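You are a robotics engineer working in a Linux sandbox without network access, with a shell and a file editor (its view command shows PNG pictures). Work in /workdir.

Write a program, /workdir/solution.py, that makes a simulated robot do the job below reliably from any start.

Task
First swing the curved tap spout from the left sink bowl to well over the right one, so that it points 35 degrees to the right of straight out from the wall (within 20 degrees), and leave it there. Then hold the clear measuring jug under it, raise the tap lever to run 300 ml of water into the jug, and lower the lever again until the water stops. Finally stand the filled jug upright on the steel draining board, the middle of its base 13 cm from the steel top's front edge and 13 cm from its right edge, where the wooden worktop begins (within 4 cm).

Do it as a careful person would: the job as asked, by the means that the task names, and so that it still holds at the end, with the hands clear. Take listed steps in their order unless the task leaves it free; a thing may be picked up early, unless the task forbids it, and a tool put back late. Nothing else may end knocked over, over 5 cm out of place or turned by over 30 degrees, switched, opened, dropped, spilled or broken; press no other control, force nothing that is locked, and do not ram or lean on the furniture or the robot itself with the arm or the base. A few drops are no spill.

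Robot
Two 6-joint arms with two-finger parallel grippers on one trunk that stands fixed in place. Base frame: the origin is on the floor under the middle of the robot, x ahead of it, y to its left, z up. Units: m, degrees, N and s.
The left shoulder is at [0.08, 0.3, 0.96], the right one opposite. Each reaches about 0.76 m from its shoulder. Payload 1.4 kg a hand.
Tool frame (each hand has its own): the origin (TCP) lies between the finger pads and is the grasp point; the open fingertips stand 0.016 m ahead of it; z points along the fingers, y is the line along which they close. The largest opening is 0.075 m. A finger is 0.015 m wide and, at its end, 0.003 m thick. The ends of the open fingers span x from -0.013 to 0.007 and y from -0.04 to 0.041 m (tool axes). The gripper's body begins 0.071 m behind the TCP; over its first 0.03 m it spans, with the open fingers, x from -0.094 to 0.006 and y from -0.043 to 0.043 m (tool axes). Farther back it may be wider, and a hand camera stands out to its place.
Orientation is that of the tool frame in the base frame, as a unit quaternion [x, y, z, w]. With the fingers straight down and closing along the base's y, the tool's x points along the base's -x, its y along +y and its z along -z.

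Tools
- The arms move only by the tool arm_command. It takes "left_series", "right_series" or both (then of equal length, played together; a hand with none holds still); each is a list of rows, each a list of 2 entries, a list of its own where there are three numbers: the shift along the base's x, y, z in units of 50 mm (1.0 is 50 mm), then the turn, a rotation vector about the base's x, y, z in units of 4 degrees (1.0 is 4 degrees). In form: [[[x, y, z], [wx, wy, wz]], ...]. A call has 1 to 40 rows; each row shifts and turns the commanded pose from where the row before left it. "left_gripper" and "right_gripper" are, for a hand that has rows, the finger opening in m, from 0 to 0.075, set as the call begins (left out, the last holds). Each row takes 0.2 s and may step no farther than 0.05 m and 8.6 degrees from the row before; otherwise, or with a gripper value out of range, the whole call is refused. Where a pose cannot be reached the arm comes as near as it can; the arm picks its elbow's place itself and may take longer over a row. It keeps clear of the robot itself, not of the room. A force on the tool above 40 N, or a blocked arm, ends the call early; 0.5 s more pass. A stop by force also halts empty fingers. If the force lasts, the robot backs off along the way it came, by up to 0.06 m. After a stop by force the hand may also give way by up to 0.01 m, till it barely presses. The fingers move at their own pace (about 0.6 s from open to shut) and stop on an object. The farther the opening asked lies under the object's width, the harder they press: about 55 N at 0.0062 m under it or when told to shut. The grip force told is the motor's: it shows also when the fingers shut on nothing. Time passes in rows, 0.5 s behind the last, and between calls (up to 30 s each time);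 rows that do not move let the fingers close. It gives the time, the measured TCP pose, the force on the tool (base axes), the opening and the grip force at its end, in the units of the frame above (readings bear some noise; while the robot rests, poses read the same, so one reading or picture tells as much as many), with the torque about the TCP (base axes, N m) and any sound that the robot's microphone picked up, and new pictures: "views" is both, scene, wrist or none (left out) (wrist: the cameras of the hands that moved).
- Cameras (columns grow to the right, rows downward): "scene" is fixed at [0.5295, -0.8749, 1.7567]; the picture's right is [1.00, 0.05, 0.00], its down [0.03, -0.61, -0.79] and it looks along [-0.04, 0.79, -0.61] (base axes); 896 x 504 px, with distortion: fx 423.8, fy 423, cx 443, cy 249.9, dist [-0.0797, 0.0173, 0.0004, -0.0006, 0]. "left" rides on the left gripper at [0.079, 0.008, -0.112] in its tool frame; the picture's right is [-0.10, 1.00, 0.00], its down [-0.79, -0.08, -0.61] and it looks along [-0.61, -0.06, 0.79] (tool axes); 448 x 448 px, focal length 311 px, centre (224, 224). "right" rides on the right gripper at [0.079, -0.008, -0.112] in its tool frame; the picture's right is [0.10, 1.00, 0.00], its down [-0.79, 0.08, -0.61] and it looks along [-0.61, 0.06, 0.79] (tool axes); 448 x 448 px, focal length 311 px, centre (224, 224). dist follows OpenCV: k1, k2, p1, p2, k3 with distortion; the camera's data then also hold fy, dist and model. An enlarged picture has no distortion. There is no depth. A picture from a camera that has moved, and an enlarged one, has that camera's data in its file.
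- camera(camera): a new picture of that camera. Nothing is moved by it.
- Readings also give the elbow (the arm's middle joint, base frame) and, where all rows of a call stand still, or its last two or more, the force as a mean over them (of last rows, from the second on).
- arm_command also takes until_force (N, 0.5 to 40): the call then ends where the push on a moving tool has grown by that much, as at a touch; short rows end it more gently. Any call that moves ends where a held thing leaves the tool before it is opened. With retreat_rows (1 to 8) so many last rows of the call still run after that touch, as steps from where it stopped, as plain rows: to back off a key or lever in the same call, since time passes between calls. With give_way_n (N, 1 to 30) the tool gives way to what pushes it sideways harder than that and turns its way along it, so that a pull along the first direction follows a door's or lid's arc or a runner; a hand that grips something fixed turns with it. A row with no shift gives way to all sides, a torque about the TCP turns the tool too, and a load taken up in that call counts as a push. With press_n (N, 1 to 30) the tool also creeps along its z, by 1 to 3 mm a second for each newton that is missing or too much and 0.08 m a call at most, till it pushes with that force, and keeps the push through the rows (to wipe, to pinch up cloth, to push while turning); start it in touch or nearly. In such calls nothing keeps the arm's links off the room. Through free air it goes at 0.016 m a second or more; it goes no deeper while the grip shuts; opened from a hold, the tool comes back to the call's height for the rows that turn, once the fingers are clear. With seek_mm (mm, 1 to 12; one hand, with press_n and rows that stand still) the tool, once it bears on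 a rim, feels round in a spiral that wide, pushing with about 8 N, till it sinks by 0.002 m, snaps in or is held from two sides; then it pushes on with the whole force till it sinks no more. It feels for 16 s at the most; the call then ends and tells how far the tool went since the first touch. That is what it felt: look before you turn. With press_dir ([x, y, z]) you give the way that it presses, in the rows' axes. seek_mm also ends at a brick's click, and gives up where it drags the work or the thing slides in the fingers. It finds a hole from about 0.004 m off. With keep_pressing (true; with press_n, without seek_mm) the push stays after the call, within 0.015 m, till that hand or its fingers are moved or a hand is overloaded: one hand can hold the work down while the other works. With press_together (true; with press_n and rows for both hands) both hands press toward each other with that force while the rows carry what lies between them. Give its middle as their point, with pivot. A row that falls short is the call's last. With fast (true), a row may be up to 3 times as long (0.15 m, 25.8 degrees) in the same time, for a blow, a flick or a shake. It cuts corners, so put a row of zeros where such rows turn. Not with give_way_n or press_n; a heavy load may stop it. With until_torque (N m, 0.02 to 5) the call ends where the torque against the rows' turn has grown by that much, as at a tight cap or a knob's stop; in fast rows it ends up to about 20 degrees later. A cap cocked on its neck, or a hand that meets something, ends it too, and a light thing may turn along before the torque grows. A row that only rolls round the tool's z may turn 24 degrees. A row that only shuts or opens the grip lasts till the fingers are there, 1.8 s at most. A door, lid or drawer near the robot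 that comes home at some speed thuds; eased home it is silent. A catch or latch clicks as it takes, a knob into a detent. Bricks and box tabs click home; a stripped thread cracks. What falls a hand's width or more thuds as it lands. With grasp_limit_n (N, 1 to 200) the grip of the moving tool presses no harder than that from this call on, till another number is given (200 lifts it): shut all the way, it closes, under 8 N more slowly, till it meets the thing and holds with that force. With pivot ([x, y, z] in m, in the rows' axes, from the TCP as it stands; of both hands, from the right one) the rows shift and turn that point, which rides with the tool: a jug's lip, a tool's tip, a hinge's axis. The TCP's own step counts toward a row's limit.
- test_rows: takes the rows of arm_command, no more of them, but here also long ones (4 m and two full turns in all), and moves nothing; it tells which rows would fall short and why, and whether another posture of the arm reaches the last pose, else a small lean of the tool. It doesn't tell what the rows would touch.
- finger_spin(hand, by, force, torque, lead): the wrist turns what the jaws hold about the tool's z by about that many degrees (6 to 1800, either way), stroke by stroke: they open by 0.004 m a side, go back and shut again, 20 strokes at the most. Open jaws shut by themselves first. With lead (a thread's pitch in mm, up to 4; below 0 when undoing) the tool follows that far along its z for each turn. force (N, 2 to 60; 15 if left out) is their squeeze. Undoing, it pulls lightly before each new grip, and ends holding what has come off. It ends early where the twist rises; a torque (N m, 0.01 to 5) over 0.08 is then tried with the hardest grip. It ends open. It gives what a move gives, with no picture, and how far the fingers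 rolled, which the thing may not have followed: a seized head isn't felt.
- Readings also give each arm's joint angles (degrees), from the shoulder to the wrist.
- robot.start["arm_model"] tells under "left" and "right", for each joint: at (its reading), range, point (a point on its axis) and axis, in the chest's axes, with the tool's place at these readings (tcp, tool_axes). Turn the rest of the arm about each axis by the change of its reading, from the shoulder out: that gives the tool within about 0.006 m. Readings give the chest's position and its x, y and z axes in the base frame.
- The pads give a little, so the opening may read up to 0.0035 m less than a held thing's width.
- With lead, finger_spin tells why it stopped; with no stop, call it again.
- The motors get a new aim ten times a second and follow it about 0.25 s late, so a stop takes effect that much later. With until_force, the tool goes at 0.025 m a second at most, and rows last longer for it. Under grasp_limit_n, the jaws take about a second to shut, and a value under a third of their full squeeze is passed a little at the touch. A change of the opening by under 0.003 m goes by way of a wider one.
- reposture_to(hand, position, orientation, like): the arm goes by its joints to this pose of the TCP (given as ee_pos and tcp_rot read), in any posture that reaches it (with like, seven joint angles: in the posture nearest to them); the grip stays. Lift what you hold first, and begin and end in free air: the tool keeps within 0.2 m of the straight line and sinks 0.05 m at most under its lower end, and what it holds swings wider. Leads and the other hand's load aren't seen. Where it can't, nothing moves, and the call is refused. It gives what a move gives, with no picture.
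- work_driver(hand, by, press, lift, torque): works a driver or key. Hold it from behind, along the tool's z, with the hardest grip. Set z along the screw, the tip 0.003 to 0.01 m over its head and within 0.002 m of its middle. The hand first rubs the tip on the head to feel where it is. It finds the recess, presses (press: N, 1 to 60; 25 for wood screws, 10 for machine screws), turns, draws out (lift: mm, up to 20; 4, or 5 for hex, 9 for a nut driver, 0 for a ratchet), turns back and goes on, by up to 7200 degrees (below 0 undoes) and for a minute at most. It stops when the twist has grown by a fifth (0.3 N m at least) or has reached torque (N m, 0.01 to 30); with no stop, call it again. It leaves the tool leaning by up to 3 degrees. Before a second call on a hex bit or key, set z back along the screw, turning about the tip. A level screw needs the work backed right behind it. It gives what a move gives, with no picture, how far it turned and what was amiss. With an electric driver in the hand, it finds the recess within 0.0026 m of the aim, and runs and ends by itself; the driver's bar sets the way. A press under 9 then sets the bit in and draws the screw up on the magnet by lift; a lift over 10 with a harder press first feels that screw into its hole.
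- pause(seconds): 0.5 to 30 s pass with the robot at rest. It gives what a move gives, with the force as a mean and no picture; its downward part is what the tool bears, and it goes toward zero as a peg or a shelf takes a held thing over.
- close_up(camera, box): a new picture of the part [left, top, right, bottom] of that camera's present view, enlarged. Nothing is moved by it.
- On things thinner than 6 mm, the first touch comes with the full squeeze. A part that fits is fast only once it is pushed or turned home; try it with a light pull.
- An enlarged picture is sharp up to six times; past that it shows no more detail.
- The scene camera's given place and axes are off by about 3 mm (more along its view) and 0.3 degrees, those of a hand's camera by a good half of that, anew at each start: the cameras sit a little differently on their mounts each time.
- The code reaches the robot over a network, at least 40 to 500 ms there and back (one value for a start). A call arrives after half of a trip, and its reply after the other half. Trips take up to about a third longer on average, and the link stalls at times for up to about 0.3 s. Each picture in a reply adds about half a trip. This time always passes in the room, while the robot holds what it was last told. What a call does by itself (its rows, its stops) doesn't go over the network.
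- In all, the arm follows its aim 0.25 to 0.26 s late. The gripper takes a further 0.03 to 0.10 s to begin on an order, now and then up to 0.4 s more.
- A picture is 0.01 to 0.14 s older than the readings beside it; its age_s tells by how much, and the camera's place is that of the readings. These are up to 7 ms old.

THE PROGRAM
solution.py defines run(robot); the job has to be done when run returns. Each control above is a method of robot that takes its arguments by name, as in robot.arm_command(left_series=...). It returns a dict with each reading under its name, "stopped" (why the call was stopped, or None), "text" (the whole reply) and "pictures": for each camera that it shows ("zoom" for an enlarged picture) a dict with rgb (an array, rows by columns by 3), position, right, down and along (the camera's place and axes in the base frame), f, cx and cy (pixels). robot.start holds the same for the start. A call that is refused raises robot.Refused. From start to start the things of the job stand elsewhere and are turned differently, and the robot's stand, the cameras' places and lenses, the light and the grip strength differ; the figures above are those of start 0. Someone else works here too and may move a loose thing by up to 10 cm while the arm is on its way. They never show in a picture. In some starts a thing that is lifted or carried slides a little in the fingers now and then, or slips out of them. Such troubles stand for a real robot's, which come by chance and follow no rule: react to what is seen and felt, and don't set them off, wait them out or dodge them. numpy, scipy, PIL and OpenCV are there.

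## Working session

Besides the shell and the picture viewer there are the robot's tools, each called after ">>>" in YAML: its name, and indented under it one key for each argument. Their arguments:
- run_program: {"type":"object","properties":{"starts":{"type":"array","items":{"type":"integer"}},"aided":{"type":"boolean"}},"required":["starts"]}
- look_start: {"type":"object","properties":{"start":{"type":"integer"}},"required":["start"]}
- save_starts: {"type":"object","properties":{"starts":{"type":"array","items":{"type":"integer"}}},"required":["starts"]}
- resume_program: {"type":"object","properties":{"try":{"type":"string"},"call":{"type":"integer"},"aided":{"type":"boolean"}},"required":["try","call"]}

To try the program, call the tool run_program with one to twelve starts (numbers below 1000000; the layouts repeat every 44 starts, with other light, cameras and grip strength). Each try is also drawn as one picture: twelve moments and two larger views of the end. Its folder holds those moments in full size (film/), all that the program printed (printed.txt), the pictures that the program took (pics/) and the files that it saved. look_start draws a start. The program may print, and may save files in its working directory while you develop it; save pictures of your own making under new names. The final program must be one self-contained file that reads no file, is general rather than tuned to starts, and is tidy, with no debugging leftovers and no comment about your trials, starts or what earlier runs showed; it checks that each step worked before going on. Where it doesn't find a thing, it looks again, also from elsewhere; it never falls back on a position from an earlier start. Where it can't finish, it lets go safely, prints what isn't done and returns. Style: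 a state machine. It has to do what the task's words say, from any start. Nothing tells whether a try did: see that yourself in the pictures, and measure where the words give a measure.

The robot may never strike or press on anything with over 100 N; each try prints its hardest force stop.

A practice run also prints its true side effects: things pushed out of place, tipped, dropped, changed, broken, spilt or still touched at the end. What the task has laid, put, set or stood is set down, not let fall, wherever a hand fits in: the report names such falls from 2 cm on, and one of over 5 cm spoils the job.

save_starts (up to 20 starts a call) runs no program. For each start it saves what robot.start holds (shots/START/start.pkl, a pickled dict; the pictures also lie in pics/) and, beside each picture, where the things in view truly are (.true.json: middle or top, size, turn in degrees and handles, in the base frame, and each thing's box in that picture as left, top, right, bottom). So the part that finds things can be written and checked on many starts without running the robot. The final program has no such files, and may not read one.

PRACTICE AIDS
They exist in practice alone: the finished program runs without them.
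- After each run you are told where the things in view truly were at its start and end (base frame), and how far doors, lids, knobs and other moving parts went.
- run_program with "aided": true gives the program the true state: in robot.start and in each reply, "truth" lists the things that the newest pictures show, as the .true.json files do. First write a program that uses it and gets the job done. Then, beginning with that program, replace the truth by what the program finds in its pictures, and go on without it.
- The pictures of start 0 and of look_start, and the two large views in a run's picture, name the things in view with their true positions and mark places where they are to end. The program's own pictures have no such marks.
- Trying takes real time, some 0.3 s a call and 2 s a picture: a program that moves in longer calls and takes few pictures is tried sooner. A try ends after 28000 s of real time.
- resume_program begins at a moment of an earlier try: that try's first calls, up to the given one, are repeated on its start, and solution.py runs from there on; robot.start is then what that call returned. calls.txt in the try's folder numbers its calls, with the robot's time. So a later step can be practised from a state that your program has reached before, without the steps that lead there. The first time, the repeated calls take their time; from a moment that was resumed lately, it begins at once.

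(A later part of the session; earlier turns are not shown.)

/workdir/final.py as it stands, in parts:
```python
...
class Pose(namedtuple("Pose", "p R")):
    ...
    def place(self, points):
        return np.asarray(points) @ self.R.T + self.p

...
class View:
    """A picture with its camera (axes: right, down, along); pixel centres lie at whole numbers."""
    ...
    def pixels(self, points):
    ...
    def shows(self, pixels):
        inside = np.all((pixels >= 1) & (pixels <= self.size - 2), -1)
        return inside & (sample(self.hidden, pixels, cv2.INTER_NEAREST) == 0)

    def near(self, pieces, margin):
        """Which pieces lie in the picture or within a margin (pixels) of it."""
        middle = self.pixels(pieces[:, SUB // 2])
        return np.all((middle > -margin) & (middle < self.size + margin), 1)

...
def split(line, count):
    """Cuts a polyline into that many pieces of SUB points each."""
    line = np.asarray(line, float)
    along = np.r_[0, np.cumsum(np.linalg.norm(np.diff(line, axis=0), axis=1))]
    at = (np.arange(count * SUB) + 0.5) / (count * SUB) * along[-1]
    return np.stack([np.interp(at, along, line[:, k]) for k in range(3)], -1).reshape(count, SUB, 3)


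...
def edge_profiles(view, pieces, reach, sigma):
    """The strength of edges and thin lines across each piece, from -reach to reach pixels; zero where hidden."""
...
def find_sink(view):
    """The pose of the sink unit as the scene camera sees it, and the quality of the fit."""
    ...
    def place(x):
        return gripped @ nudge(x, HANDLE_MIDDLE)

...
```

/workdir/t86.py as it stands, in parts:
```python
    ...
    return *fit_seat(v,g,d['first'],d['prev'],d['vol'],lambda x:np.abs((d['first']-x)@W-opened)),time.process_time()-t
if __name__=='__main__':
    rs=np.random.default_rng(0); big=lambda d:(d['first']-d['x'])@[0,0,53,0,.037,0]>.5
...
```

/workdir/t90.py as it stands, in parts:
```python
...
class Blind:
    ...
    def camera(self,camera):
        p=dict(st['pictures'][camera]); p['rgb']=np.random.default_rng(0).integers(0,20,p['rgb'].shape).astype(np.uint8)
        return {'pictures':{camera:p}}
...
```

>>> run_program:
  starts: [357,358,359,360,361,362,363,364,365,366,367]

```text
start 357: the program ran to its end; ended at 188 s after 79 calls; force stops 0; side effects: none; picture: runs/083_start357/film.png
truly, at the start (base frame, m): tap spout middle [0.753, 0.114, 1.173], turned to -45.0 degrees (shut 35.0, open -45.0); measuring jug middle [0.44, -0.419, 0.969], turned 137.0 degrees; steel draining board top [0.515, -0.42, 0.897], turned -90.0 degrees; power button middle [0.331, -0.614, 0.79], slid to -0.0 (shut 0.0, open 0.002)
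truly, at the end (base frame, m): tap spout middle [0.747, 0.048, 1.173], turned to 34.2 degrees (shut 35.0, open -45.0); measuring jug middle [0.423, -0.459, 0.969], turned 134.0 degrees; steel draining board top [0.515, -0.42, 0.897], turned -90.0 degrees; wire drying rack middle [0.675, 0.603, 0.907], turned -90.0 degrees
truly, parts that move: tap spout turns from 35 (shut) to -45 (open) degrees: -45 at the start, -45 to 34.2 on the way, 34.2 at the end; power button slides from 0 (shut) to 2 (open) mm: -0 at the start, -0 to -0 on the way, -0 at the end; tap lever turns from 0 (shut) to 32 (open) degrees: 0 at the start, 0 to 18.9 on the way, -0 at the end; tap mixer knob turns from 0 (shut) to 60 (open) degrees: 0 at the start, -2.4 to 0 on the way, -2.1 at the end
Done. Water seen in the jug: 295 ml.

start 358: the program ran to its end; ended at 181 s after 84 calls; force stops 0; side effects: none; picture: runs/083_start358/film.png
truly, at the start (base frame, m): tap spout middle [0.753, 0.164, 1.173], turned to -45.0 degrees (shut 35.0, open -45.0); measuring jug middle [0.531, -0.336, 0.969], turned -167.0 degrees; steel draining board top [0.515, -0.37, 0.897], turned -90.0 degrees; power button middle [0.331, -0.564, 0.79], slid to -0.0 (shut 0.0, open 0.002); tap mixer knob middle [0.79, 0.193, 0.96], turned to 0.0 degrees (shut 0.0, open 60.0); tap lever middle [0.79, 0.187, 1.007], turned to 0.0 degrees (shut 0.0, open 32.0); wire drying rack middle [0.675, 0.653, 0.907], turned -90.0 degrees; dish soap bottle middle [0.895, 0.124, 0.984], turned -52.0 degrees; dish soap bottle middle [0.863, 0.064, 0.987], turned -43.0 degrees
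truly, at the end (base frame, m): tap spout middle [0.747, 0.098, 1.173], turned to 34.5 degrees (shut 35.0, open -45.0); measuring jug middle [0.423, -0.411, 0.969], turned 141.0 degrees; steel draining board top [0.515, -0.37, 0.897], turned -90.0 degrees
truly, parts that move: tap spout turns from 35 (shut) to -45 (open) degrees: -45 at the start, -45 to 34.5 on the way, 34.5 at the end; power button slides from 0 (shut) to 2 (open) mm: -0 at the start, -0 to -0 on the way, -0 at the end; tap mixer knob turns from 0 (shut) to 60 (open) degrees: 0 at the start, -1.9 to 0 on the way, -1.9 at the end; tap lever turns from 0 (shut) to 32 (open) degrees: 0 at the start, 0 to 18.3 on the way, -0 at the end
Done. Water seen in the jug: 307 ml.

start 359: the program ran to its end; ended at 288 s after 128 calls; force stops 0; side effects: none; picture: runs/083_start359/film.png
truly, at the start (base frame, m): tap spout middle [0.753, 0.164, 1.173], turned to -45.0 degrees (shut 35.0, open -45.0); measuring jug middle [0.455, -0.401, 0.969], turned -150.0 degrees; steel draining board top [0.515, -0.37, 0.897], turned -90.0 degrees; power button middle [0.331, -0.564, 0.79], slid to -0.0 (shut 0.0, open 0.002)
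truly, at the end (base frame, m): tap spout middle [0.747, 0.099, 1.173], turned to 34.0 degrees (shut 35.0, open -45.0); measuring jug middle [0.425, -0.416, 0.969], turned 139.0 degrees; steel draining board top [0.515, -0.37, 0.897], turned -90.0 degrees
truly, parts that move: tap spout turns from 35 (shut) to -45 (open) degrees: -45 at the start, -45 to 34 on the way, 34 at the end; power button slides from 0 (shut) to 2 (open) mm: -0 at the start, -0 to -0 on the way, -0 at the end; tap lever turns from 0 (shut) to 32 (open) degrees: 0 at the start, 0 to 18.5 on the way, -0 at the end; tap mixer knob turns from 0 (shut) to 60 (open) degrees: 0 at the start, -1.3 to 0 on the way, -1 at the end
Done. Water seen in the jug: 295 ml.

start 360: the program ran to its end; ended at 183 s after 78 calls; force stops 0; side effects: none; picture: runs/083_start360/film.png
truly, at the start (base frame, m): tap spout middle [0.753, 0.164, 1.173], turned to -45.0 degrees (shut 35.0, open -45.0); measuring jug middle [0.478, -0.263, 0.969], turned 174.0 degrees; steel draining board top [0.515, -0.37, 0.897], turned -90.0 degrees; power button middle [0.331, -0.564, 0.79], slid to -0.0 (shut 0.0, open 0.002)
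truly, at the end (base frame, m): tap spout middle [0.747, 0.098, 1.173], turned to 34.4 degrees (shut 35.0, open -45.0); measuring jug middle [0.423, -0.409, 0.969], turned 140.0 degrees; steel draining board top [0.515, -0.37, 0.897], turned -90.0 degrees
truly, parts that move: tap spout turns from 35 (shut) to -45 (open) degrees: -45 at the start, -45 to 34.4 on the way, 34.4 at the end; power button slides from 0 (shut) to 2 (open) mm: -0 at the start, -0 to -0 on the way, -0 at the end; tap lever turns from 0 (shut) to 32 (open) degrees: 0 at the start, 0 to 18.4 on the way, -0 at the end; tap mixer knob turns from 0 (shut) to 60 (open) degrees: 0 at the start, -1.9 to 0 on the way, -1.9 at the end
Done. Water seen in the jug: 306 ml.

start 361: the program ran to its end; ended at 265 s after 107 calls; force stops 0; side effects: none; picture: runs/083_start361/film.png
truly, at the start (base frame, m): tap spout middle [0.753, 0.164, 1.173], turned to -45.0 degrees (shut 35.0, open -45.0); measuring jug middle [0.449, -0.376, 0.969], turned 36.0 degrees; steel draining board top [0.515, -0.37, 0.897], turned -90.0 degrees; power button middle [0.331, -0.564, 0.79], slid to -0.0 (shut 0.0, open 0.002)
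truly, at the end (base frame, m): tap spout middle [0.748, 0.097, 1.173], turned to 35.8 degrees (shut 35.0, open -45.0); measuring jug middle [0.422, -0.412, 0.969], turned 140.0 degrees; steel draining board top [0.515, -0.37, 0.897], turned -90.0 degrees
truly, parts that move: tap spout turns from 35 (shut) to -45 (open) degrees: -45 at the start, -45 to 35.8 on the way, 35.8 at the end; power button slides from 0 (shut) to 2 (open) mm: -0 at the start, -0 to -0 on the way, -0 at the end; tap lever turns from 0 (shut) to 32 (open) degrees: 0 at the start, 0 to 18.3 on the way, -0 at the end; tap mixer knob turns from 0 (shut) to 60 (open) degrees: 0 at the start, -1.4 to 0 on the way, -1.2 at the end
Done. Water seen in the jug: 305 ml.

start 362: the program ran to its end; ended at 278 s after 111 calls; force stops 0; side effects: none; picture: runs/083_start362/film.png
truly, at the start (base frame, m): tap spout middle [0.753, 0.164, 1.173], turned to -45.0 degrees (shut 35.0, open -45.0); measuring jug middle [0.488, -0.409, 0.969], turned -4.0 degrees; steel draining board top [0.515, -0.37, 0.897], turned -90.0 degrees; power button middle [0.331, -0.564, 0.79], slid to -0.0 (shut 0.0, open 0.002)
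truly, at the end (base frame, m): tap spout middle [0.747, 0.098, 1.173], turned to 34.2 degrees (shut 35.0, open -45.0); measuring jug middle [0.419, -0.41, 0.969], turned 140.0 degrees; steel draining board top [0.515, -0.37, 0.897], turned -90.0 degrees
truly, parts that move: tap spout turns from 35 (shut) to -45 (open) degrees: -45 at the start, -45 to 34.2 on the way, 34.2 at the end; power button slides from 0 (shut) to 2 (open) mm: -0 at the start, -0 to -0 on the way, -0 at the end; tap lever turns from 0 (shut) to 32 (open) degrees: 0 at the start, 0 to 18.6 on the way, -0 at the end; tap mixer knob turns from 0 (shut) to 60 (open) degrees: 0 at the start, -1.5 to 0 on the way, -1.3 at the end
Done. Water seen in the jug: 303 ml.

start 363: the program ran to its end; ended at 205 s after 93 calls; force stops 0; side effects: none; picture: runs/083_start363/film.png
truly, at the start (base frame, m): tap spout middle [0.753, 0.164, 1.173], turned to -45.0 degrees (shut 35.0, open -45.0); measuring jug middle [0.57, -0.323, 0.969], turned 83.0 degrees; steel draining board top [0.515, -0.37, 0.897], turned -90.0 degrees; power button middle [0.331, -0.564, 0.79], slid to -0.0 (shut 0.0, open 0.002)
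truly, at the end (base frame, m): tap spout middle [0.748, 0.098, 1.173], turned to 35.1 degrees (shut 35.0, open -45.0); measuring jug middle [0.424, -0.407, 0.969], turned 141.0 degrees; steel draining board top [0.515, -0.37, 0.897], turned -90.0 degrees
truly, parts that move: tap spout turns from 35 (shut) to -45 (open) degrees: -45 at the start, -45 to 35.1 on the way, 35.1 at the end; power button slides from 0 (shut) to 2 (open) mm: -0 at the start, -0 to -0 on the way, -0 at the end; tap lever turns from 0 (shut) to 32 (open) degrees: 0 at the start, 0 to 18.7 on the way, -0 at the end; tap mixer knob turns from 0 (shut) to 60 (open) degrees: 0 at the start, -2 to 0 on the way, -1.8 at the end
Done. Water seen in the jug: 299 ml.

start 364: the program ran to its end; ended at 206 s after 92 calls; force stops 0; side effects: none; picture: runs/083_start364/film.png
truly, at the start (base frame, m): tap spout middle [0.753, 0.364, 1.173], turned to -45.0 degrees (shut 35.0, open -45.0); measuring jug middle [0.378, -0.171, 0.971], turned 99.0 degrees; steel draining board top [0.515, -0.17, 0.897], turned -90.0 degrees; power button middle [0.331, -0.363, 0.79], slid to -0.0 (shut 0.0, open 0.002); tumbler middle [0.52, -0.61, 0.946], turned -90.0 degrees; mug middle [0.48, -0.77, 0.947], turned 150.0 degrees
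truly, at the end (base frame, m): tap spout middle [0.748, 0.298, 1.173], turned to 35.0 degrees (shut 35.0, open -45.0); measuring jug middle [0.42, -0.22, 0.969], turned 170.0 degrees; steel draining board top [0.515, -0.17, 0.897], turned -90.0 degrees; power button middle [0.331, -0.363, 0.79], slid to -0.0 (shut 0.0, open 0.002); tap lever middle [0.791, 0.387, 1.007], turned to -0.0 degrees (shut 0.0, open 32.0)
truly, parts that move: tap spout turns from 35 (shut) to -45 (open) degrees: -45 at the start, -45 to 35 on the way, 35 at the end; power button slides from 0 (shut) to 2 (open) mm: -0 at the start, -0 to -0 on the way, -0 at the end; tap lever turns from 0 (shut) to 32 (open) degrees: 0 at the start, 0 to 18.5 on the way, -0 at the end; tap mixer knob turns from 0 (shut) to 60 (open) degrees: 0 at the start, -1.4 to 0 on the way, -1.4 at the end
Done. Water seen in the jug: 298 ml.

start 365: the program ran to its end; ended at 307 s after 117 calls; force stops 0; side effects: none; picture: runs/083_start365/film.png
truly, at the start (base frame, m): tap spout middle [0.753, 0.164, 1.173], turned to -45.0 degrees (shut 35.0, open -45.0); measuring jug middle [0.476, -0.41, 0.969], turned 67.0 degrees; steel draining board top [0.515, -0.37, 0.897], turned -90.0 degrees; power button middle [0.331, -0.564, 0.79], slid to -0.0 (shut 0.0, open 0.002)
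truly, at the end (base frame, m): tap spout middle [0.748, 0.098, 1.173], turned to 35.4 degrees (shut 35.0, open -45.0); measuring jug middle [0.423, -0.411, 0.969], turned 140.0 degrees; steel draining board top [0.515, -0.37, 0.897], turned -90.0 degrees
truly, parts that move: tap spout turns from 35 (shut) to -45 (open) degrees: -45 at the start, -45 to 35.4 on the way, 35.4 at the end; power button slides from 0 (shut) to 2 (open) mm: -0 at the start, -0 to -0 on the way, -0 at the end; tap lever turns from 0 (shut) to 32 (open) degrees: 0 at the start, 0 to 17.8 on the way, -0 at the end; tap mixer knob turns from 0 (shut) to 60 (open) degrees: 0 at the start, -1.3 to 0 on the way, -0.7 at the end
Done. Water seen in the jug: 303 ml.

start 366: the program ran to its end; ended at 201 s after 80 calls; force stops 0; side effects: none; picture: runs/083_start366/film.png
truly, at the start (base frame, m): tap spout middle [0.753, 0.164, 1.173], turned to -45.0 degrees (shut 35.0, open -45.0); measuring jug middle [0.579, -0.37, 0.969], turned 144.0 degrees; steel draining board top [0.515, -0.37, 0.897], turned -90.0 degrees; power button middle [0.331, -0.564, 0.79], slid to -0.0 (shut 0.0, open 0.002)
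truly, at the end (base frame, m): tap spout middle [0.748, 0.097, 1.173], turned to 35.6 degrees (shut 35.0, open -45.0); measuring jug middle [0.421, -0.41, 0.969], turned 140.0 degrees; steel draining board top [0.515, -0.37, 0.897], turned -90.0 degrees
truly, parts that move: tap spout turns from 35 (shut) to -45 (open) degrees: -45 at the start, -45 to 35.6 on the way, 35.6 at the end; power button slides from 0 (shut) to 2 (open) mm: -0 at the start, -0 to -0 on the way, -0 at the end; tap lever turns from 0 (shut) to 32 (open) degrees: 0 at the start, 0 to 18.3 on the way, -0 at the end; tap mixer knob turns from 0 (shut) to 60 (open) degrees: 0 at the start, -1.5 to 0 on the way, -1.3 at the end
Done. Water seen in the jug: 304 ml.

start 367: the program ran to its end; ended at 216 s after 94 calls; force stops 0; side effects: none; picture: runs/083_start367/film.png
truly, at the start (base frame, m): tap spout middle [0.753, 0.364, 1.173], turned to -45.0 degrees (shut 35.0, open -45.0); measuring jug middle [0.403, -0.216, 0.969], turned -110.0 degrees; steel draining board top [0.515, -0.17, 0.897], turned -90.0 degrees; power button middle [0.331, -0.363, 0.79], slid to -0.0 (shut 0.0, open 0.002); tumbler middle [0.52, -0.61, 0.946], turned -90.0 degrees; mug middle [0.48, -0.77, 0.947], turned 150.0 degrees
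truly, at the end (base frame, m): tap spout middle [0.748, 0.298, 1.173], turned to 35.0 degrees (shut 35.0, open -45.0); measuring jug middle [0.423, -0.218, 0.969], turned 170.0 degrees; steel draining board top [0.515, -0.17, 0.897], turned -90.0 degrees; tap lever middle [0.791, 0.387, 1.007], turned to -0.0 degrees (shut 0.0, open 32.0)
truly, parts that move: tap spout turns from 35 (shut) to -45 (open) degrees: -45 at the start, -45 to 35 on the way, 35 at the end; power button slides from 0 (shut) to 2 (open) mm: -0 at the start, -0 to -0 on the way, -0 at the end; tap lever turns from 0 (shut) to 32 (open) degrees: 0 at the start, 0 to 18.9 on the way, -0 at the end; tap mixer knob turns from 0 (shut) to 60 (open) degrees: 0 at the start, -1 to 0 on the way, -1 at the end
Done. Water seen in the jug: 303 ml.
```

>>> run_program:
  starts: [368,369,370,371,372,373,374,375,376,377,378]

```text
start 368: the program ran to its end; ended at 230 s after 106 calls; force stops 0; side effects: none; picture: runs/084_start368/film.png
truly, at the start (base frame, m): tap spout middle [0.753, 0.164, 1.173], turned to -45.0 degrees (shut 35.0, open -45.0); measuring jug middle [0.6, -0.46, 0.969], turned -8.0 degrees; steel draining board top [0.515, -0.37, 0.897], turned -90.0 degrees; power button middle [0.331, -0.564, 0.79], slid to -0.0 (shut 0.0, open 0.002)
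truly, at the end (base frame, m): tap spout middle [0.747, 0.098, 1.173], turned to 34.5 degrees (shut 35.0, open -45.0); measuring jug middle [0.421, -0.41, 0.969], turned 141.0 degrees; steel draining board top [0.515, -0.37, 0.897], turned -90.0 degrees
truly, parts that move: tap spout turns from 35 (shut) to -45 (open) degrees: -45 at the start, -45 to 34.5 on the way, 34.5 at the end; power button slides from 0 (shut) to 2 (open) mm: -0 at the start, -0 to -0 on the way, -0 at the end; tap lever turns from 0 (shut) to 32 (open) degrees: 0 at the start, 0 to 18.7 on the way, -0 at the end; tap mixer knob turns from 0 (shut) to 60 (open) degrees: 0 at the start, -1.8 to 0 on the way, -1.4 at the end
Done. Water seen in the jug: 299 ml.

start 369: the program ran to its end; ended at 194 s after 78 calls; force stops 0; side effects: none; picture: runs/084_start369/film.png
truly, at the start (base frame, m): tap spout middle [0.753, 0.164, 1.173], turned to -45.0 degrees (shut 35.0, open -45.0); measuring jug middle [0.545, -0.418, 0.969], turned 180.0 degrees; steel draining board top [0.515, -0.37, 0.897], turned -90.0 degrees; power button middle [0.331, -0.564, 0.79], slid to -0.0 (shut 0.0, open 0.002)
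truly, at the end (base frame, m): tap spout middle [0.748, 0.097, 1.173], turned to 35.6 degrees (shut 35.0, open -45.0); measuring jug middle [0.426, -0.412, 0.969], turned 141.0 degrees; steel draining board top [0.515, -0.37, 0.897], turned -90.0 degrees
truly, parts that move: tap spout turns from 35 (shut) to -45 (open) degrees: -45 at the start, -45 to 35.6 on the way, 35.6 at the end; power button slides from 0 (shut) to 2 (open) mm: -0 at the start, -0 to -0 on the way, -0 at the end; tap lever turns from 0 (shut) to 32 (open) degrees: 0 at the start, 0 to 18.5 on the way, -0 at the end; tap mixer knob turns from 0 (shut) to 60 (open) degrees: 0 at the start, -1.6 to 0 on the way, -1.4 at the end
Done. Water seen in the jug: 300 ml.

start 370: the program ran to its end; ended at 9 s after 15 calls; force stops 0; side effects: none; picture: runs/084_start370/film.png
truly, at the start (base frame, m): tap spout middle [0.753, 0.164, 1.173], turned to -45.0 degrees (shut 35.0, open -45.0); measuring jug middle [0.447, -0.399, 0.969], turned -169.0 degrees; steel draining board top [0.515, -0.37, 0.897], turned -90.0 degrees; power button middle [0.331, -0.564, 0.79], slid to -0.0 (shut 0.0, open 0.002)
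truly, at the end (base frame, m): tap spout middle [0.753, 0.164, 1.173], turned to -45.0 degrees (shut 35.0, open -45.0); measuring jug middle [0.447, -0.399, 0.969], turned -169.0 degrees; steel draining board top [0.515, -0.37, 0.897], turned -90.0 degrees; power button middle [0.331, -0.564, 0.79], slid to -0.0 (shut 0.0, open 0.002)
truly, parts that move: tap spout turns from 35 (shut) to -45 (open) degrees: -45 at the start, -45 to -45 on the way, -45 at the end; power button slides from 0 (shut) to 2 (open) mm: -0 at the start, -0 to -0 on the way, -0 at the end
Can't go on: locate sink was tried too often.
Not done: swinging the spout over the right bowl; running 300 ml into the jug; standing the jug at its place on the board. Water seen in the jug: 0 ml.

start 371: the program ran to its end; ended at 231 s after 112 calls; force stops 0; side effects: none; picture: runs/084_start371/film.png
truly, at the start (base frame, m): tap spout middle [0.753, 0.264, 1.173], turned to -45.0 degrees (shut 35.0, open -45.0); measuring jug middle [0.489, -0.384, 0.969], turned -17.0 degrees; power button middle [0.331, -0.463, 0.79], slid to -0.0 (shut 0.0, open 0.002); tumbler middle [0.52, -0.71, 0.946], turned -90.0 degrees
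truly, at the end (base frame, m): tap spout middle [0.747, 0.198, 1.173], turned to 34.7 degrees (shut 35.0, open -45.0); measuring jug middle [0.421, -0.316, 0.969], turned 155.0 degrees; steel draining board top [0.515, -0.27, 0.897], turned -90.0 degrees; tap lever middle [0.791, 0.287, 1.007], turned to -0.0 degrees (shut 0.0, open 32.0)
truly, parts that move: tap spout turns from 35 (shut) to -45 (open) degrees: -45 at the start, -45 to 34.7 on the way, 34.7 at the end; power button slides from 0 (shut) to 2 (open) mm: -0 at the start, -0 to -0 on the way, -0 at the end; tap lever turns from 0 (shut) to 32 (open) degrees: 0 at the start, 0 to 18.9 on the way, -0 at the end; tap mixer knob turns from 0 (shut) to 60 (open) degrees: 0 at the start, -1.3 to 0 on the way, -1.3 at the end
Done. Water seen in the jug: 293 ml.

start 372: the program ran to its end; ended at 267 s after 103 calls; force stops 0; side effects: none; picture: runs/084_start372/film.png
truly, at the start (base frame, m): tap spout middle [0.753, 0.164, 1.173], turned to -45.0 degrees (shut 35.0, open -45.0); measuring jug middle [0.505, -0.315, 0.969], turned -140.0 degrees; steel draining board top [0.515, -0.37, 0.897], turned -90.0 degrees; power button middle [0.331, -0.564, 0.79], slid to -0.0 (shut 0.0, open 0.002)
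truly, at the end (base frame, m): tap spout middle [0.747, 0.098, 1.173], turned to 34.4 degrees (shut 35.0, open -45.0); measuring jug middle [0.423, -0.408, 0.969], turned 140.0 degrees; steel draining board top [0.515, -0.37, 0.897], turned -90.0 degrees
truly, parts that move: tap spout turns from 35 (shut) to -45 (open) degrees: -45 at the start, -45 to 34.4 on the way, 34.4 at the end; power button slides from 0 (shut) to 2 (open) mm: -0 at the start, -0 to -0 on the way, -0 at the end; tap lever turns from 0 (shut) to 32 (open) degrees: 0 at the start, 0 to 18.6 on the way, -0 at the end; tap mixer knob turns from 0 (shut) to 60 (open) degrees: 0 at the start, -2.2 to 0 on the way, -2.2 at the end
Done. Water seen in the jug: 303 ml.

start 373: the program ran to its end; ended at 227 s after 106 calls; force stops 0; side effects: none; picture: runs/084_start373/film.png
truly, at the start (base frame, m): tap spout middle [0.753, 0.164, 1.173], turned to -45.0 degrees (shut 35.0, open -45.0); measuring jug middle [0.613, -0.486, 0.971], turned -8.0 degrees; steel draining board top [0.515, -0.37, 0.897], turned -90.0 degrees; power button middle [0.331, -0.564, 0.79], slid to -0.0 (shut 0.0, open 0.002)
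truly, at the end (base frame, m): tap spout middle [0.747, 0.099, 1.173], turned to 34.1 degrees (shut 35.0, open -45.0); measuring jug middle [0.425, -0.416, 0.969], turned 139.0 degrees; steel draining board top [0.515, -0.37, 0.897], turned -90.0 degrees
truly, parts that move: tap spout turns from 35 (shut) to -45 (open) degrees: -45 at the start, -45 to 34.1 on the way, 34.1 at the end; power button slides from 0 (shut) to 2 (open) mm: -0 at the start, -0 to -0 on the way, -0 at the end; tap lever turns from 0 (shut) to 32 (open) degrees: 0 at the start, 0 to 18.8 on the way, -0 at the end; tap mixer knob turns from 0 (shut) to 60 (open) degrees: 0 at the start, -2.4 to 0 on the way, -2.3 at the end; soap pump slides from 0 (shut) to 16 (open) mm: -0 at the start, -0 to -0 on the way, -0 at the end
Done. Water seen in the jug: 295 ml.

start 374: the program ran to its end; ended at 266 s after 127 calls; force stops 0; side effects: none; picture: runs/084_start374/film.png
truly, at the start (base frame, m): tap spout middle [0.753, 0.264, 1.173], turned to -45.0 degrees (shut 35.0, open -45.0); measuring jug middle [0.531, -0.181, 0.969], turned 32.0 degrees; steel draining board top [0.515, -0.27, 0.897], turned -90.0 degrees; power button middle [0.331, -0.463, 0.79], slid to -0.0 (shut 0.0, open 0.002); tumbler middle [0.52, -0.71, 0.946], turned -90.0 degrees
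truly, at the end (base frame, m): tap spout middle [0.747, 0.199, 1.173], turned to 33.6 degrees (shut 35.0, open -45.0); measuring jug middle [0.42, -0.314, 0.969], turned 155.0 degrees; steel draining board top [0.515, -0.27, 0.897], turned -90.0 degrees; tap lever middle [0.791, 0.287, 1.007], turned to -0.0 degrees (shut 0.0, open 32.0)
truly, parts that move: tap spout turns from 35 (shut) to -45 (open) degrees: -45 at the start, -45 to 33.6 on the way, 33.6 at the end; power button slides from 0 (shut) to 2 (open) mm: -0 at the start, -0 to -0 on the way, -0 at the end; tap lever turns from 0 (shut) to 32 (open) degrees: 0 at the start, 0 to 19.2 on the way, -0 at the end; tap mixer knob turns from 0 (shut) to 60 (open) degrees: 0 at the start, -0.9 to 0 on the way, -0.9 at the end
Done. Water seen in the jug: 298 ml.

start 375: the program ran to its end; ended at 217 s after 95 calls; force stops 0; side effects: none; picture: runs/084_start375/film.png
truly, at the start (base frame, m): tap spout middle [0.753, 0.364, 1.173], turned to -45.0 degrees (shut 35.0, open -45.0); measuring jug middle [0.572, -0.264, 0.969], turned -95.0 degrees; steel draining board top [0.515, -0.17, 0.897], turned -90.0 degrees; power button middle [0.331, -0.363, 0.79], slid to -0.0 (shut 0.0, open 0.002)
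truly, at the end (base frame, m): tap spout middle [0.747, 0.299, 1.173], turned to 32.9 degrees (shut 35.0, open -45.0); measuring jug middle [0.422, -0.218, 0.969], turned 170.0 degrees; steel draining board top [0.515, -0.17, 0.897], turned -90.0 degrees; tap lever middle [0.79, 0.387, 1.007], turned to -0.0 degrees (shut 0.0, open 32.0)
truly, parts that move: tap spout turns from 35 (shut) to -45 (open) degrees: -45 at the start, -45 to 32.9 on the way, 32.9 at the end; power button slides from 0 (shut) to 2 (open) mm: -0 at the start, -0 to -0 on the way, -0 at the end; tap lever turns from 0 (shut) to 32 (open) degrees: 0 at the start, 0 to 18.8 on the way, -0 at the end; tap mixer knob turns from 0 (shut) to 60 (open) degrees: 0 at the start, -0.8 to 0 on the way, -0.5 at the end
Done. Water seen in the jug: 305 ml.

start 376: the program ran to its end; ended at 201 s after 93 calls; force stops 0; side effects: none; picture: runs/084_start376/film.png
truly, at the start (base frame, m): tap spout middle [0.753, 0.164, 1.173], turned to -45.0 degrees (shut 35.0, open -45.0); measuring jug middle [0.553, -0.342, 0.969], turned 75.0 degrees; steel draining board top [0.515, -0.37, 0.897], turned -90.0 degrees; power button middle [0.331, -0.564, 0.79], slid to -0.0 (shut 0.0, open 0.002)
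truly, at the end (base frame, m): tap spout middle [0.747, 0.099, 1.173], turned to 33.6 degrees (shut 35.0, open -45.0); measuring jug middle [0.424, -0.411, 0.969], turned 140.0 degrees; steel draining board top [0.515, -0.37, 0.897], turned -90.0 degrees
truly, parts that move: tap spout turns from 35 (shut) to -45 (open) degrees: -45 at the start, -45 to 33.6 on the way, 33.6 at the end; power button slides from 0 (shut) to 2 (open) mm: -0 at the start, -0 to -0 on the way, -0 at the end; tap lever turns from 0 (shut) to 32 (open) degrees: 0 at the start, 0 to 18.6 on the way, -0 at the end; tap mixer knob turns from 0 (shut) to 60 (open) degrees: 0 at the start, -1.9 to 0 on the way, -1.8 at the end
Done. Water seen in the jug: 292 ml.

start 377: the program ran to its end; ended at 241 s after 116 calls; force stops 0; side effects: none; picture: runs/084_start377/film.png
truly, at the start (base frame, m): tap spout middle [0.753, 0.164, 1.173], turned to -45.0 degrees (shut 35.0, open -45.0); measuring jug middle [0.417, -0.443, 0.969], turned -11.0 degrees; steel draining board top [0.515, -0.37, 0.897], turned -90.0 degrees; power button middle [0.331, -0.564, 0.79], slid to -0.0 (shut 0.0, open 0.002)
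truly, at the end (base frame, m): tap spout middle [0.747, 0.099, 1.173], turned to 32.8 degrees (shut 35.0, open -45.0); measuring jug middle [0.418, -0.41, 0.969], turned 139.0 degrees; steel draining board top [0.515, -0.37, 0.897], turned -90.0 degrees
truly, parts that move: tap spout turns from 35 (shut) to -45 (open) degrees: -45 at the start, -45 to 32.8 on the way, 32.8 at the end; power button slides from 0 (shut) to 2 (open) mm: -0 at the start, -0 to -0 on the way, -0 at the end; tap lever turns from 0 (shut) to 32 (open) degrees: 0 at the start, 0 to 19 on the way, -0 at the end; tap mixer knob turns from 0 (shut) to 60 (open) degrees: 0 at the start, -1.5 to 0.1 on the way, -1.4 at the end
Done. Water seen in the jug: 303 ml.

start 378: the program ran to its end; ended at 210 s after 93 calls; force stops 0; side effects: none; picture: runs/084_start378/film.png
truly, at the start (base frame, m): tap spout middle [0.753, 0.164, 1.173], turned to -45.0 degrees (shut 35.0, open -45.0); measuring jug middle [0.578, -0.312, 0.969], turned 75.0 degrees; steel draining board top [0.515, -0.37, 0.897], turned -90.0 degrees; power button middle [0.331, -0.564, 0.79], slid to -0.0 (shut 0.0, open 0.002)
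truly, at the end (base frame, m): tap spout middle [0.747, 0.098, 1.173], turned to 34.8 degrees (shut 35.0, open -45.0); measuring jug middle [0.42, -0.41, 0.969], turned 140.0 degrees; steel draining board top [0.515, -0.37, 0.897], turned -90.0 degrees
truly, parts that move: tap spout turns from 35 (shut) to -45 (open) degrees: -45 at the start, -45 to 34.8 on the way, 34.8 at the end; power button slides from 0 (shut) to 2 (open) mm: -0 at the start, -0 to -0 on the way, -0 at the end; tap lever turns from 0 (shut) to 32 (open) degrees: 0 at the start, 0 to 18.4 on the way, -0 at the end; tap mixer knob turns from 0 (shut) to 60 (open) degrees: 0 at the start, -1.6 to 0 on the way, -1.6 at the end
Done. Water seen in the jug: 304 ml.
```

>>> run_program:
  starts: [379,380,381,382,383,384,385,386,387,388,389]

```text
start 379: the program ran to its end; ended at 226 s after 106 calls; force stops 0; side effects: none; picture: runs/085_start379/film.png
truly, at the start (base frame, m): tap spout middle [0.753, 0.364, 1.173], turned to -45.0 degrees (shut 35.0, open -45.0); measuring jug middle [0.48, -0.192, 0.969], turned 77.0 degrees; steel draining board top [0.515, -0.17, 0.897], turned -90.0 degrees; power button middle [0.331, -0.363, 0.79], slid to -0.0 (shut 0.0, open 0.002); tumbler middle [0.52, -0.61, 0.946], turned -90.0 degrees
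truly, at the end (base frame, m): tap spout middle [0.747, 0.298, 1.173], turned to 34.4 degrees (shut 35.0, open -45.0); measuring jug middle [0.425, -0.221, 0.969], turned 170.0 degrees; steel draining board top [0.515, -0.17, 0.897], turned -90.0 degrees; tap lever middle [0.791, 0.387, 1.007], turned to -0.0 degrees (shut 0.0, open 32.0)
truly, parts that move: tap spout turns from 35 (shut) to -45 (open) degrees: -45 at the start, -45 to 34.4 on the way, 34.4 at the end; power button slides from 0 (shut) to 2 (open) mm: -0 at the start, -0 to -0 on the way, -0 at the end; tap lever turns from 0 (shut) to 32 (open) degrees: 0 at the start, 0 to 18.6 on the way, -0 at the end; tap mixer knob turns from 0 (shut) to 60 (open) degrees: 0 at the start, -1.1 to 0 on the way, -0.9 at the end
Done. Water seen in the jug: 303 ml.

start 380: the program ran to its end; ended at 248 s after 103 calls; force stops 0; side effects: none; picture: runs/085_start380/film.png
truly, at the start (base frame, m): tap spout middle [0.753, 0.114, 1.173], turned to -45.0 degrees (shut 35.0, open -45.0); measuring jug middle [0.594, -0.443, 0.969], turned -140.0 degrees; steel draining board top [0.515, -0.42, 0.897], turned -90.0 degrees; power button middle [0.331, -0.614, 0.79], slid to -0.0 (shut 0.0, open 0.002)
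truly, at the end (base frame, m): tap spout middle [0.747, 0.049, 1.173], turned to 34.0 degrees (shut 35.0, open -45.0); measuring jug middle [0.419, -0.459, 0.969], turned 134.0 degrees; steel draining board top [0.515, -0.42, 0.897], turned -90.0 degrees
truly, parts that move: tap spout turns from 35 (shut) to -45 (open) degrees: -45 at the start, -45 to 34 on the way, 34 at the end; power button slides from 0 (shut) to 2 (open) mm: -0 at the start, -0 to -0 on the way, -0 at the end; tap lever turns from 0 (shut) to 32 (open) degrees: 0 at the start, 0 to 18.1 on the way, -0 at the end; tap mixer knob turns from 0 (shut) to 60 (open) degrees: 0 at the start, -1.5 to 0 on the way, -1.4 at the end
Done. Water seen in the jug: 304 ml.

start 381: the program ran to its end; ended at 176 s after 79 calls; force stops 0; side effects: none; picture: runs/085_start381/film.png
truly, at the start (base frame, m): tap spout middle [0.753, 0.264, 1.173], turned to -45.0 degrees (shut 35.0, open -45.0); measuring jug middle [0.532, -0.24, 0.969], turned 145.0 degrees; steel draining board top [0.515, -0.27, 0.897], turned -90.0 degrees; power button middle [0.331, -0.463, 0.79], slid to -0.0 (shut 0.0, open 0.002); tumbler middle [0.52, -0.71, 0.946], turned -90.0 degrees
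truly, at the end (base frame, m): tap spout middle [0.748, 0.198, 1.173], turned to 35.4 degrees (shut 35.0, open -45.0); measuring jug middle [0.415, -0.311, 0.969], turned 156.0 degrees; steel draining board top [0.515, -0.27, 0.897], turned -90.0 degrees; tap lever middle [0.791, 0.287, 1.007], turned to -0.0 degrees (shut 0.0, open 32.0)
truly, parts that move: tap spout turns from 35 (shut) to -45 (open) degrees: -45 at the start, -45 to 35.4 on the way, 35.4 at the end; power button slides from 0 (shut) to 2 (open) mm: -0 at the start, -0 to -0 on the way, -0 at the end; tap lever turns from 0 (shut) to 32 (open) degrees: 0 at the start, 0 to 19.1 on the way, -0 at the end; tap mixer knob turns from 0 (shut) to 60 (open) degrees: 0 at the start, -0.9 to 0.1 on the way, -0.8 at the end
Done. Water seen in the jug: 303 ml.

start 382: the program ran to its end; ended at 180 s after 77 calls; force stops 0; side effects: none; picture: runs/085_start382/film.png
truly, at the start (base frame, m): tap spout middle [0.753, 0.164, 1.173], turned to -45.0 degrees (shut 35.0, open -45.0); measuring jug middle [0.414, -0.447, 0.969], turned 161.0 degrees; steel draining board top [0.515, -0.37, 0.897], turned -90.0 degrees; power button middle [0.331, -0.564, 0.79], slid to -0.0 (shut 0.0, open 0.002)
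truly, at the end (base frame, m): tap spout middle [0.748, 0.097, 1.173], turned to 36.1 degrees (shut 35.0, open -45.0); measuring jug middle [0.421, -0.412, 0.969], turned 141.0 degrees; steel draining board top [0.515, -0.37, 0.897], turned -90.0 degrees
truly, parts that move: tap spout turns from 35 (shut) to -45 (open) degrees: -45 at the start, -45 to 36.1 on the way, 36.1 at the end; power button slides from 0 (shut) to 2 (open) mm: -0 at the start, -0 to -0 on the way, -0 at the end; tap lever turns from 0 (shut) to 32 (open) degrees: 0 at the start, 0 to 18.8 on the way, -0 at the end; tap mixer knob turns from 0 (shut) to 60 (open) degrees: 0 at the start, -1.7 to 0 on the way, -1.3 at the end
Done. Water seen in the jug: 300 ml.

start 383: the program ran to its end; ended at 249 s after 111 calls; force stops 0; side effects: none; picture: runs/085_start383/film.png
truly, at the start (base frame, m): tap spout middle [0.753, 0.364, 1.173], turned to -45.0 degrees (shut 35.0, open -45.0); measuring jug middle [0.496, -0.14, 0.969], turned 36.0 degrees; power button middle [0.331, -0.363, 0.79], slid to -0.0 (shut 0.0, open 0.002); tumbler middle [0.52, -0.61, 0.946], turned -90.0 degrees; mug middle [0.48, -0.77, 0.947], turned 150.0 degrees
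truly, at the end (base frame, m): tap spout middle [0.747, 0.298, 1.173], turned to 34.3 degrees (shut 35.0, open -45.0); measuring jug middle [0.422, -0.215, 0.969], turned 171.0 degrees; steel draining board top [0.515, -0.17, 0.897], turned -90.0 degrees; tap lever middle [0.791, 0.387, 1.007], turned to -0.0 degrees (shut 0.0, open 32.0)
truly, parts that move: tap spout turns from 35 (shut) to -45 (open) degrees: -45 at the start, -45 to 34.3 on the way, 34.3 at the end; power button slides from 0 (shut) to 2 (open) mm: -0 at the start, -0 to -0 on the way, -0 at the end; tap lever turns from 0 (shut) to 32 (open) degrees: 0 at the start, 0 to 19 on the way, -0 at the end; tap mixer knob turns from 0 (shut) to 60 (open) degrees: 0 at the start, -1.1 to 0.1 on the way, -0.9 at the end; start button slides from 0 (shut) to 2 (open) mm: -0 at the start, -0 to -0 on the way, -0 at the end
Done. Water seen in the jug: 306 ml.

start 384: the program ran to its end; ended at 236 s after 110 calls; force stops 0; side effects: none; picture: runs/085_start384/film.png
truly, at the start (base frame, m): tap spout middle [0.753, 0.114, 1.173], turned to -45.0 degrees (shut 35.0, open -45.0); measuring jug middle [0.539, -0.405, 0.969], turned -69.0 degrees; steel draining board top [0.515, -0.42, 0.897], turned -90.0 degrees; power button middle [0.331, -0.614, 0.79], slid to -0.0 (shut 0.0, open 0.002)
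truly, at the end (base frame, m): tap spout middle [0.746, 0.05, 1.173], turned to 32.2 degrees (shut 35.0, open -45.0); measuring jug middle [0.423, -0.46, 0.969], turned 134.0 degrees; steel draining board top [0.515, -0.42, 0.897], turned -90.0 degrees
truly, parts that move: tap spout turns from 35 (shut) to -45 (open) degrees: -45 at the start, -45 to 32.2 on the way, 32.2 at the end; power button slides from 0 (shut) to 2 (open) mm: -0 at the start, -0 to -0 on the way, -0 at the end; tap lever turns from 0 (shut) to 32 (open) degrees: 0 at the start, 0 to 18.5 on the way, -0 at the end; tap mixer knob turns from 0 (shut) to 60 (open) degrees: 0 at the start, -1.2 to 0.1 on the way, -0.1 at the end
Done. Water seen in the jug: 297 ml.

start 385: the program ran to its end; ended at 212 s after 93 calls; force stops 0; side effects: none; picture: runs/085_start385/film.png
truly, at the start (base frame, m): tap spout middle [0.753, 0.364, 1.173], turned to -45.0 degrees (shut 35.0, open -45.0); measuring jug middle [0.451, -0.108, 0.969], turned -76.0 degrees; steel draining board top [0.515, -0.17, 0.897], turned -90.0 degrees; power button middle [0.331, -0.363, 0.79], slid to -0.0 (shut 0.0, open 0.002); tumbler middle [0.52, -0.61, 0.946], turned -90.0 degrees
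truly, at the end (base frame, m): tap spout middle [0.747, 0.298, 1.173], turned to 34.2 degrees (shut 35.0, open -45.0); measuring jug middle [0.422, -0.217, 0.969], turned 170.0 degrees; steel draining board top [0.515, -0.17, 0.897], turned -90.0 degrees; tap lever middle [0.791, 0.387, 1.007], turned to -0.0 degrees (shut 0.0, open 32.0)
truly, parts that move: tap spout turns from 35 (shut) to -45 (open) degrees: -45 at the start, -45 to 34.2 on the way, 34.2 at the end; power button slides from 0 (shut) to 2 (open) mm: -0 at the start, -0 to -0 on the way, -0 at the end; tap lever turns from 0 (shut) to 32 (open) degrees: 0 at the start, 0 to 19 on the way, -0 at the end; tap mixer knob turns from 0 (shut) to 60 (open) degrees: 0 at the start, -1.3 to 0 on the way, -1.1 at the end
Done. Water seen in the jug: 295 ml.

start 386: the program ran to its end; ended at 283 s after 122 calls; force stops 0; side effects: none; picture: runs/085_start386/film.png
truly, at the start (base frame, m): tap spout middle [0.753, 0.164, 1.173], turned to -45.0 degrees (shut 35.0, open -45.0); measuring jug middle [0.451, -0.463, 0.969], turned 98.0 degrees; steel draining board top [0.515, -0.37, 0.897], turned -90.0 degrees; power button middle [0.331, -0.564, 0.79], slid to -0.0 (shut 0.0, open 0.002)
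truly, at the end (base frame, m): tap spout middle [0.747, 0.098, 1.173], turned to 34.2 degrees (shut 35.0, open -45.0); measuring jug middle [0.422, -0.412, 0.969], turned 139.0 degrees; steel draining board top [0.515, -0.37, 0.897], turned -90.0 degrees
truly, parts that move: tap spout turns from 35 (shut) to -45 (open) degrees: -45 at the start, -45 to 34.2 on the way, 34.2 at the end; power button slides from 0 (shut) to 2 (open) mm: -0 at the start, -0 to -0 on the way, -0 at the end; tap lever turns from 0 (shut) to 32 (open) degrees: 0 at the start, 0 to 18.6 on the way, -0 at the end; tap mixer knob turns from 0 (shut) to 60 (open) degrees: 0 at the start, -1.2 to 0 on the way, -1.1 at the end
Done. Water seen in the jug: 312 ml.

start 387: the program ran to its end; ended at 327 s after 135 calls; force stops 0; side effects: none; picture: runs/085_start387/film.png
truly, at the start (base frame, m): tap spout middle [0.753, 0.364, 1.173], turned to -45.0 degrees (shut 35.0, open -45.0); measuring jug middle [0.583, -0.175, 0.969], turned 28.0 degrees; steel draining board top [0.515, -0.17, 0.897], turned -90.0 degrees; power button middle [0.331, -0.363, 0.79], slid to -0.0 (shut 0.0, open 0.002)
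truly, at the end (base frame, m): tap spout middle [0.747, 0.299, 1.173], turned to 33.6 degrees (shut 35.0, open -45.0); measuring jug middle [0.422, -0.218, 0.969], turned 170.0 degrees; tap lever middle [0.79, 0.387, 1.007], turned to -0.0 degrees (shut 0.0, open 32.0)
truly, parts that move: tap spout turns from 35 (shut) to -45 (open) degrees: -45 at the start, -45 to 33.6 on the way, 33.6 at the end; power button slides from 0 (shut) to 2 (open) mm: -0 at the start, -0 to -0 on the way, -0 at the end; tap lever turns from 0 (shut) to 32 (open) degrees: 0 at the start, 0 to 18.9 on the way, -0 at the end; tap mixer knob turns from 0 (shut) to 60 (open) degrees: 0 at the start, -0.4 to 0 on the way, -0.3 at the end
Done. Water seen in the jug: 295 ml.

start 388: the program ran to its end; ended at 251 s after 125 calls; force stops 0; side effects: none; picture: runs/085_start388/film.png
truly, at the start (base frame, m): tap spout middle [0.753, 0.214, 1.173], turned to -45.0 degrees (shut 35.0, open -45.0); measuring jug middle [0.584, -0.427, 0.971], turned 33.0 degrees; steel draining board top [0.515, -0.32, 0.897], turned -90.0 degrees; power button middle [0.331, -0.514, 0.79], slid to -0.0 (shut 0.0, open 0.002)
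truly, at the end (base frame, m): tap spout middle [0.748, 0.147, 1.173], turned to 35.9 degrees (shut 35.0, open -45.0); measuring jug middle [0.425, -0.363, 0.969], turned 148.0 degrees; steel draining board top [0.515, -0.32, 0.897], turned -90.0 degrees
truly, parts that move: tap spout turns from 35 (shut) to -45 (open) degrees: -45 at the start, -45 to 35.9 on the way, 35.9 at the end; power button slides from 0 (shut) to 2 (open) mm: -0 at the start, -0 to -0 on the way, -0 at the end; tap lever turns from 0 (shut) to 32 (open) degrees: 0 at the start, 0 to 18.6 on the way, -0 at the end; tap mixer knob turns from 0 (shut) to 60 (open) degrees: 0 at the start, -1.9 to 0 on the way, -1.8 at the end
Done. Water seen in the jug: 296 ml.

start 389: the program ran to its end; ended at 263 s after 108 calls; force stops 0; side effects: none; picture: runs/085_start389/film.png
truly, at the start (base frame, m): tap spout middle [0.753, 0.264, 1.173], turned to -45.0 degrees (shut 35.0, open -45.0); measuring jug middle [0.488, -0.213, 0.969], turned -38.0 degrees; steel draining board top [0.515, -0.27, 0.897], turned -90.0 degrees; power button middle [0.331, -0.463, 0.79], slid to -0.0 (shut 0.0, open 0.002); tumbler middle [0.52, -0.71, 0.946], turned -90.0 degrees
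truly, at the end (base frame, m): tap spout middle [0.748, 0.198, 1.173], turned to 34.9 degrees (shut 35.0, open -45.0); measuring jug middle [0.423, -0.315, 0.969], turned 156.0 degrees; steel draining board top [0.515, -0.27, 0.897], turned -90.0 degrees; tap lever middle [0.791, 0.287, 1.007], turned to -0.0 degrees (shut 0.0, open 32.0)
truly, parts that move: tap spout turns from 35 (shut) to -45 (open) degrees: -45 at the start, -45 to 34.9 on the way, 34.9 at the end; power button slides from 0 (shut) to 2 (open) mm: -0 at the start, -0 to -0 on the way, -0 at the end; tap lever turns from 0 (shut) to 32 (open) degrees: 0 at the start, 0 to 18.4 on the way, -0 at the end; tap mixer knob turns from 0 (shut) to 60 (open) degrees: 0 at the start, -0.8 to 0 on the way, -0.7 at the end
Done. Water seen in the jug: 302 ml.
```

```bash
cd /workdir; ls runs/084_start370/pics | head -12; cat runs/084_start370/pics/001_scene.json | head -c 700; cat dev/rawview.py | head -30; ls runs/*/pics/001_scene.png | wc -l
```

```text
000_left.json
000_left.png
000_right.json
000_right.png
000_scene.json
000_scene.png
001_scene.json
001_scene.png
002_scene.json
002_scene.png
003_scene.json
003_scene.png
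{"position": [0.9193, 0.6016, 2.2351], "right": [-0.8542, 0.52, 0.0], "down": [0.4293, 0.7053, -0.5641], "along": [-0.2933, -0.4819, -0.8257], "f": 637.5, "cx": 443.0, "cy": 249.9, "fy": 636.3, "dist": [-0.0797, 0.0173, 0.0004, -0.0006, 0], "model": "radial", "age_s": 0.047}from tools import *
import json
def raw(run,n,gap=.0187):
    """view in a frame where the tool is at its read pose"""
    f=glob.glob(f'/workdir/runs/{run}/pics/{int(n):03d}_*.png')[0]; pic=json.load(open(f[:-3]+'json')); pic['rgb']=cv2.imread(f)[...,::-1]
    v=View(pic,NO_CHANGE)
    s=pickle.load(open('/workdir/shots/0/start.pkl','rb')); c=View(s['pictures']['right'],NO_CHANGE).camera
    T=Pose(np.array(s['right_ee_pos']),Rotation.from_quat(s['right_tcp_rot']).as_matrix())
    hand=v.camera@c.inverse()@T
    for side in 1,-1: v.hide(hand.place((FINGER+[0,gap/2,0])*[1,side,1]))
    v.hide(hand.place(GRIPPER_FACE)); return pic,v,hand
263
```

View /workdir/runs/084_start370/pics/001_scene.png

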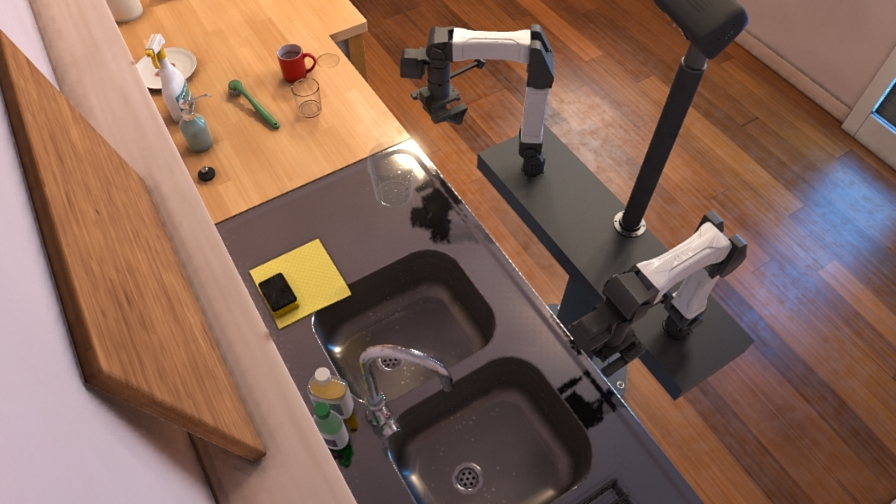

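```bash
cd /workdir && cat > t92.py <<'E'
import glob,json,cv2,numpy as np,pickle,sys
from multiprocessing import Pool
import final as S
cv2.setNumThreads(1)
def load(f):
    pic=json.load(open(f[:-3]+'json')); pic['rgb']=cv2.imread(f)[...,::-1]; return S.View(pic,S.NO_CHANGE)
def files():
    d={}
    for f in sorted(glob.glob('runs/*/pics/000_scene.png')):
        d.setdefault(int(f.split('start')[1].split('/')[0].split('_')[0]),f)
    for f in sorted(glob.glob('shots/*/pics/000_scene.png')): d.setdefault(int(f.split('/')[1]),f)
    return sorted(d.items())
def err(sink):
    m=np.array([-.2,-.2,.897]); p=sink.place(m)-m
    ys=np.array([.328,.228,.178,.128,.078,-.172]); y=ys[np.argmin(abs(ys-p[1]))]
    return y,1000*np.linalg.norm(p-[.79,y,0])
def qual(v,sink,pieces):
    px=v.pixels(sink.place(pieces)); px=px[v.near(sink.place(pieces),20)]
    if len(px)<8: return 0,0
    n=v.shows(px)[:,2].sum(); return S.edge_profiles(v,px,12,1.0)[:,12].sum()/max(n,1),n
def one(a):
    n,f=a; v=load(f); sink,q=S.find_sink(v)
    return n,v.camera.p,q,*err(sink),*qual(v,sink,S.COUNTER),*qual(v,sink,S.WALL)
if __name__=='__main__':
    with Pool(2) as P: R=P.map(one,files())
    pickle.dump(R,open('dev/k92.pkl','wb')); print(len(R))
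    fmt=lambda r:f'{r[0]:4d} L{r[0]%44:2d} cam {np.round(r[1],2)} q {r[2]:.3f} y0 {r[3]} err {r[4]:.0f} counter {r[5]:.2f}/{r[6]} wall {r[7]:.2f}/{r[8]}'
    for key in (lambda r:r[2]),(lambda r:-r[4]),(lambda r:r[5]):
        for r in sorted(R,key=key)[:8]: print(fmt(r))
        print()
    print('cam x',np.percentile([r[1][0] for r in R],[0,25,50,75,90,97,100]).round(2))
E
OMP_NUM_THREADS=1 timeout 560 python3 t92.py
```

```text
multiprocessing.pool.RemoteTraceback: 
"""
Traceback (most recent call last):
  File "/workdir/t92.py", line 22, in one
    n,f=a; v=load(f); sink,q=S.find_sink(v)
             ~~~~^^^
  File "/workdir/t92.py", line 6, in load
    pic=json.load(open(f[:-3]+'json')); pic['rgb']=cv2.imread(f)[...,::-1]; return S.View(pic,S.NO_CHANGE)
                  ~~~~^^^^^^^^^^^^^^^
FileNotFoundError: [Errno 2] No such file or directory: 'runs/002_start1/pics/000_scene.json'
"""

The above exception was the direct cause of the following exception:

Traceback (most recent call last):
  File "/workdir/t92.py", line 25, in <module>
    with Pool(2) as P: R=P.map(one,files())
                         ~~~~~^^^^^^^^^^^^^
FileNotFoundError: [Errno 2] No such file or directory: 'runs/002_start1/pics/000_scene.json'
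```

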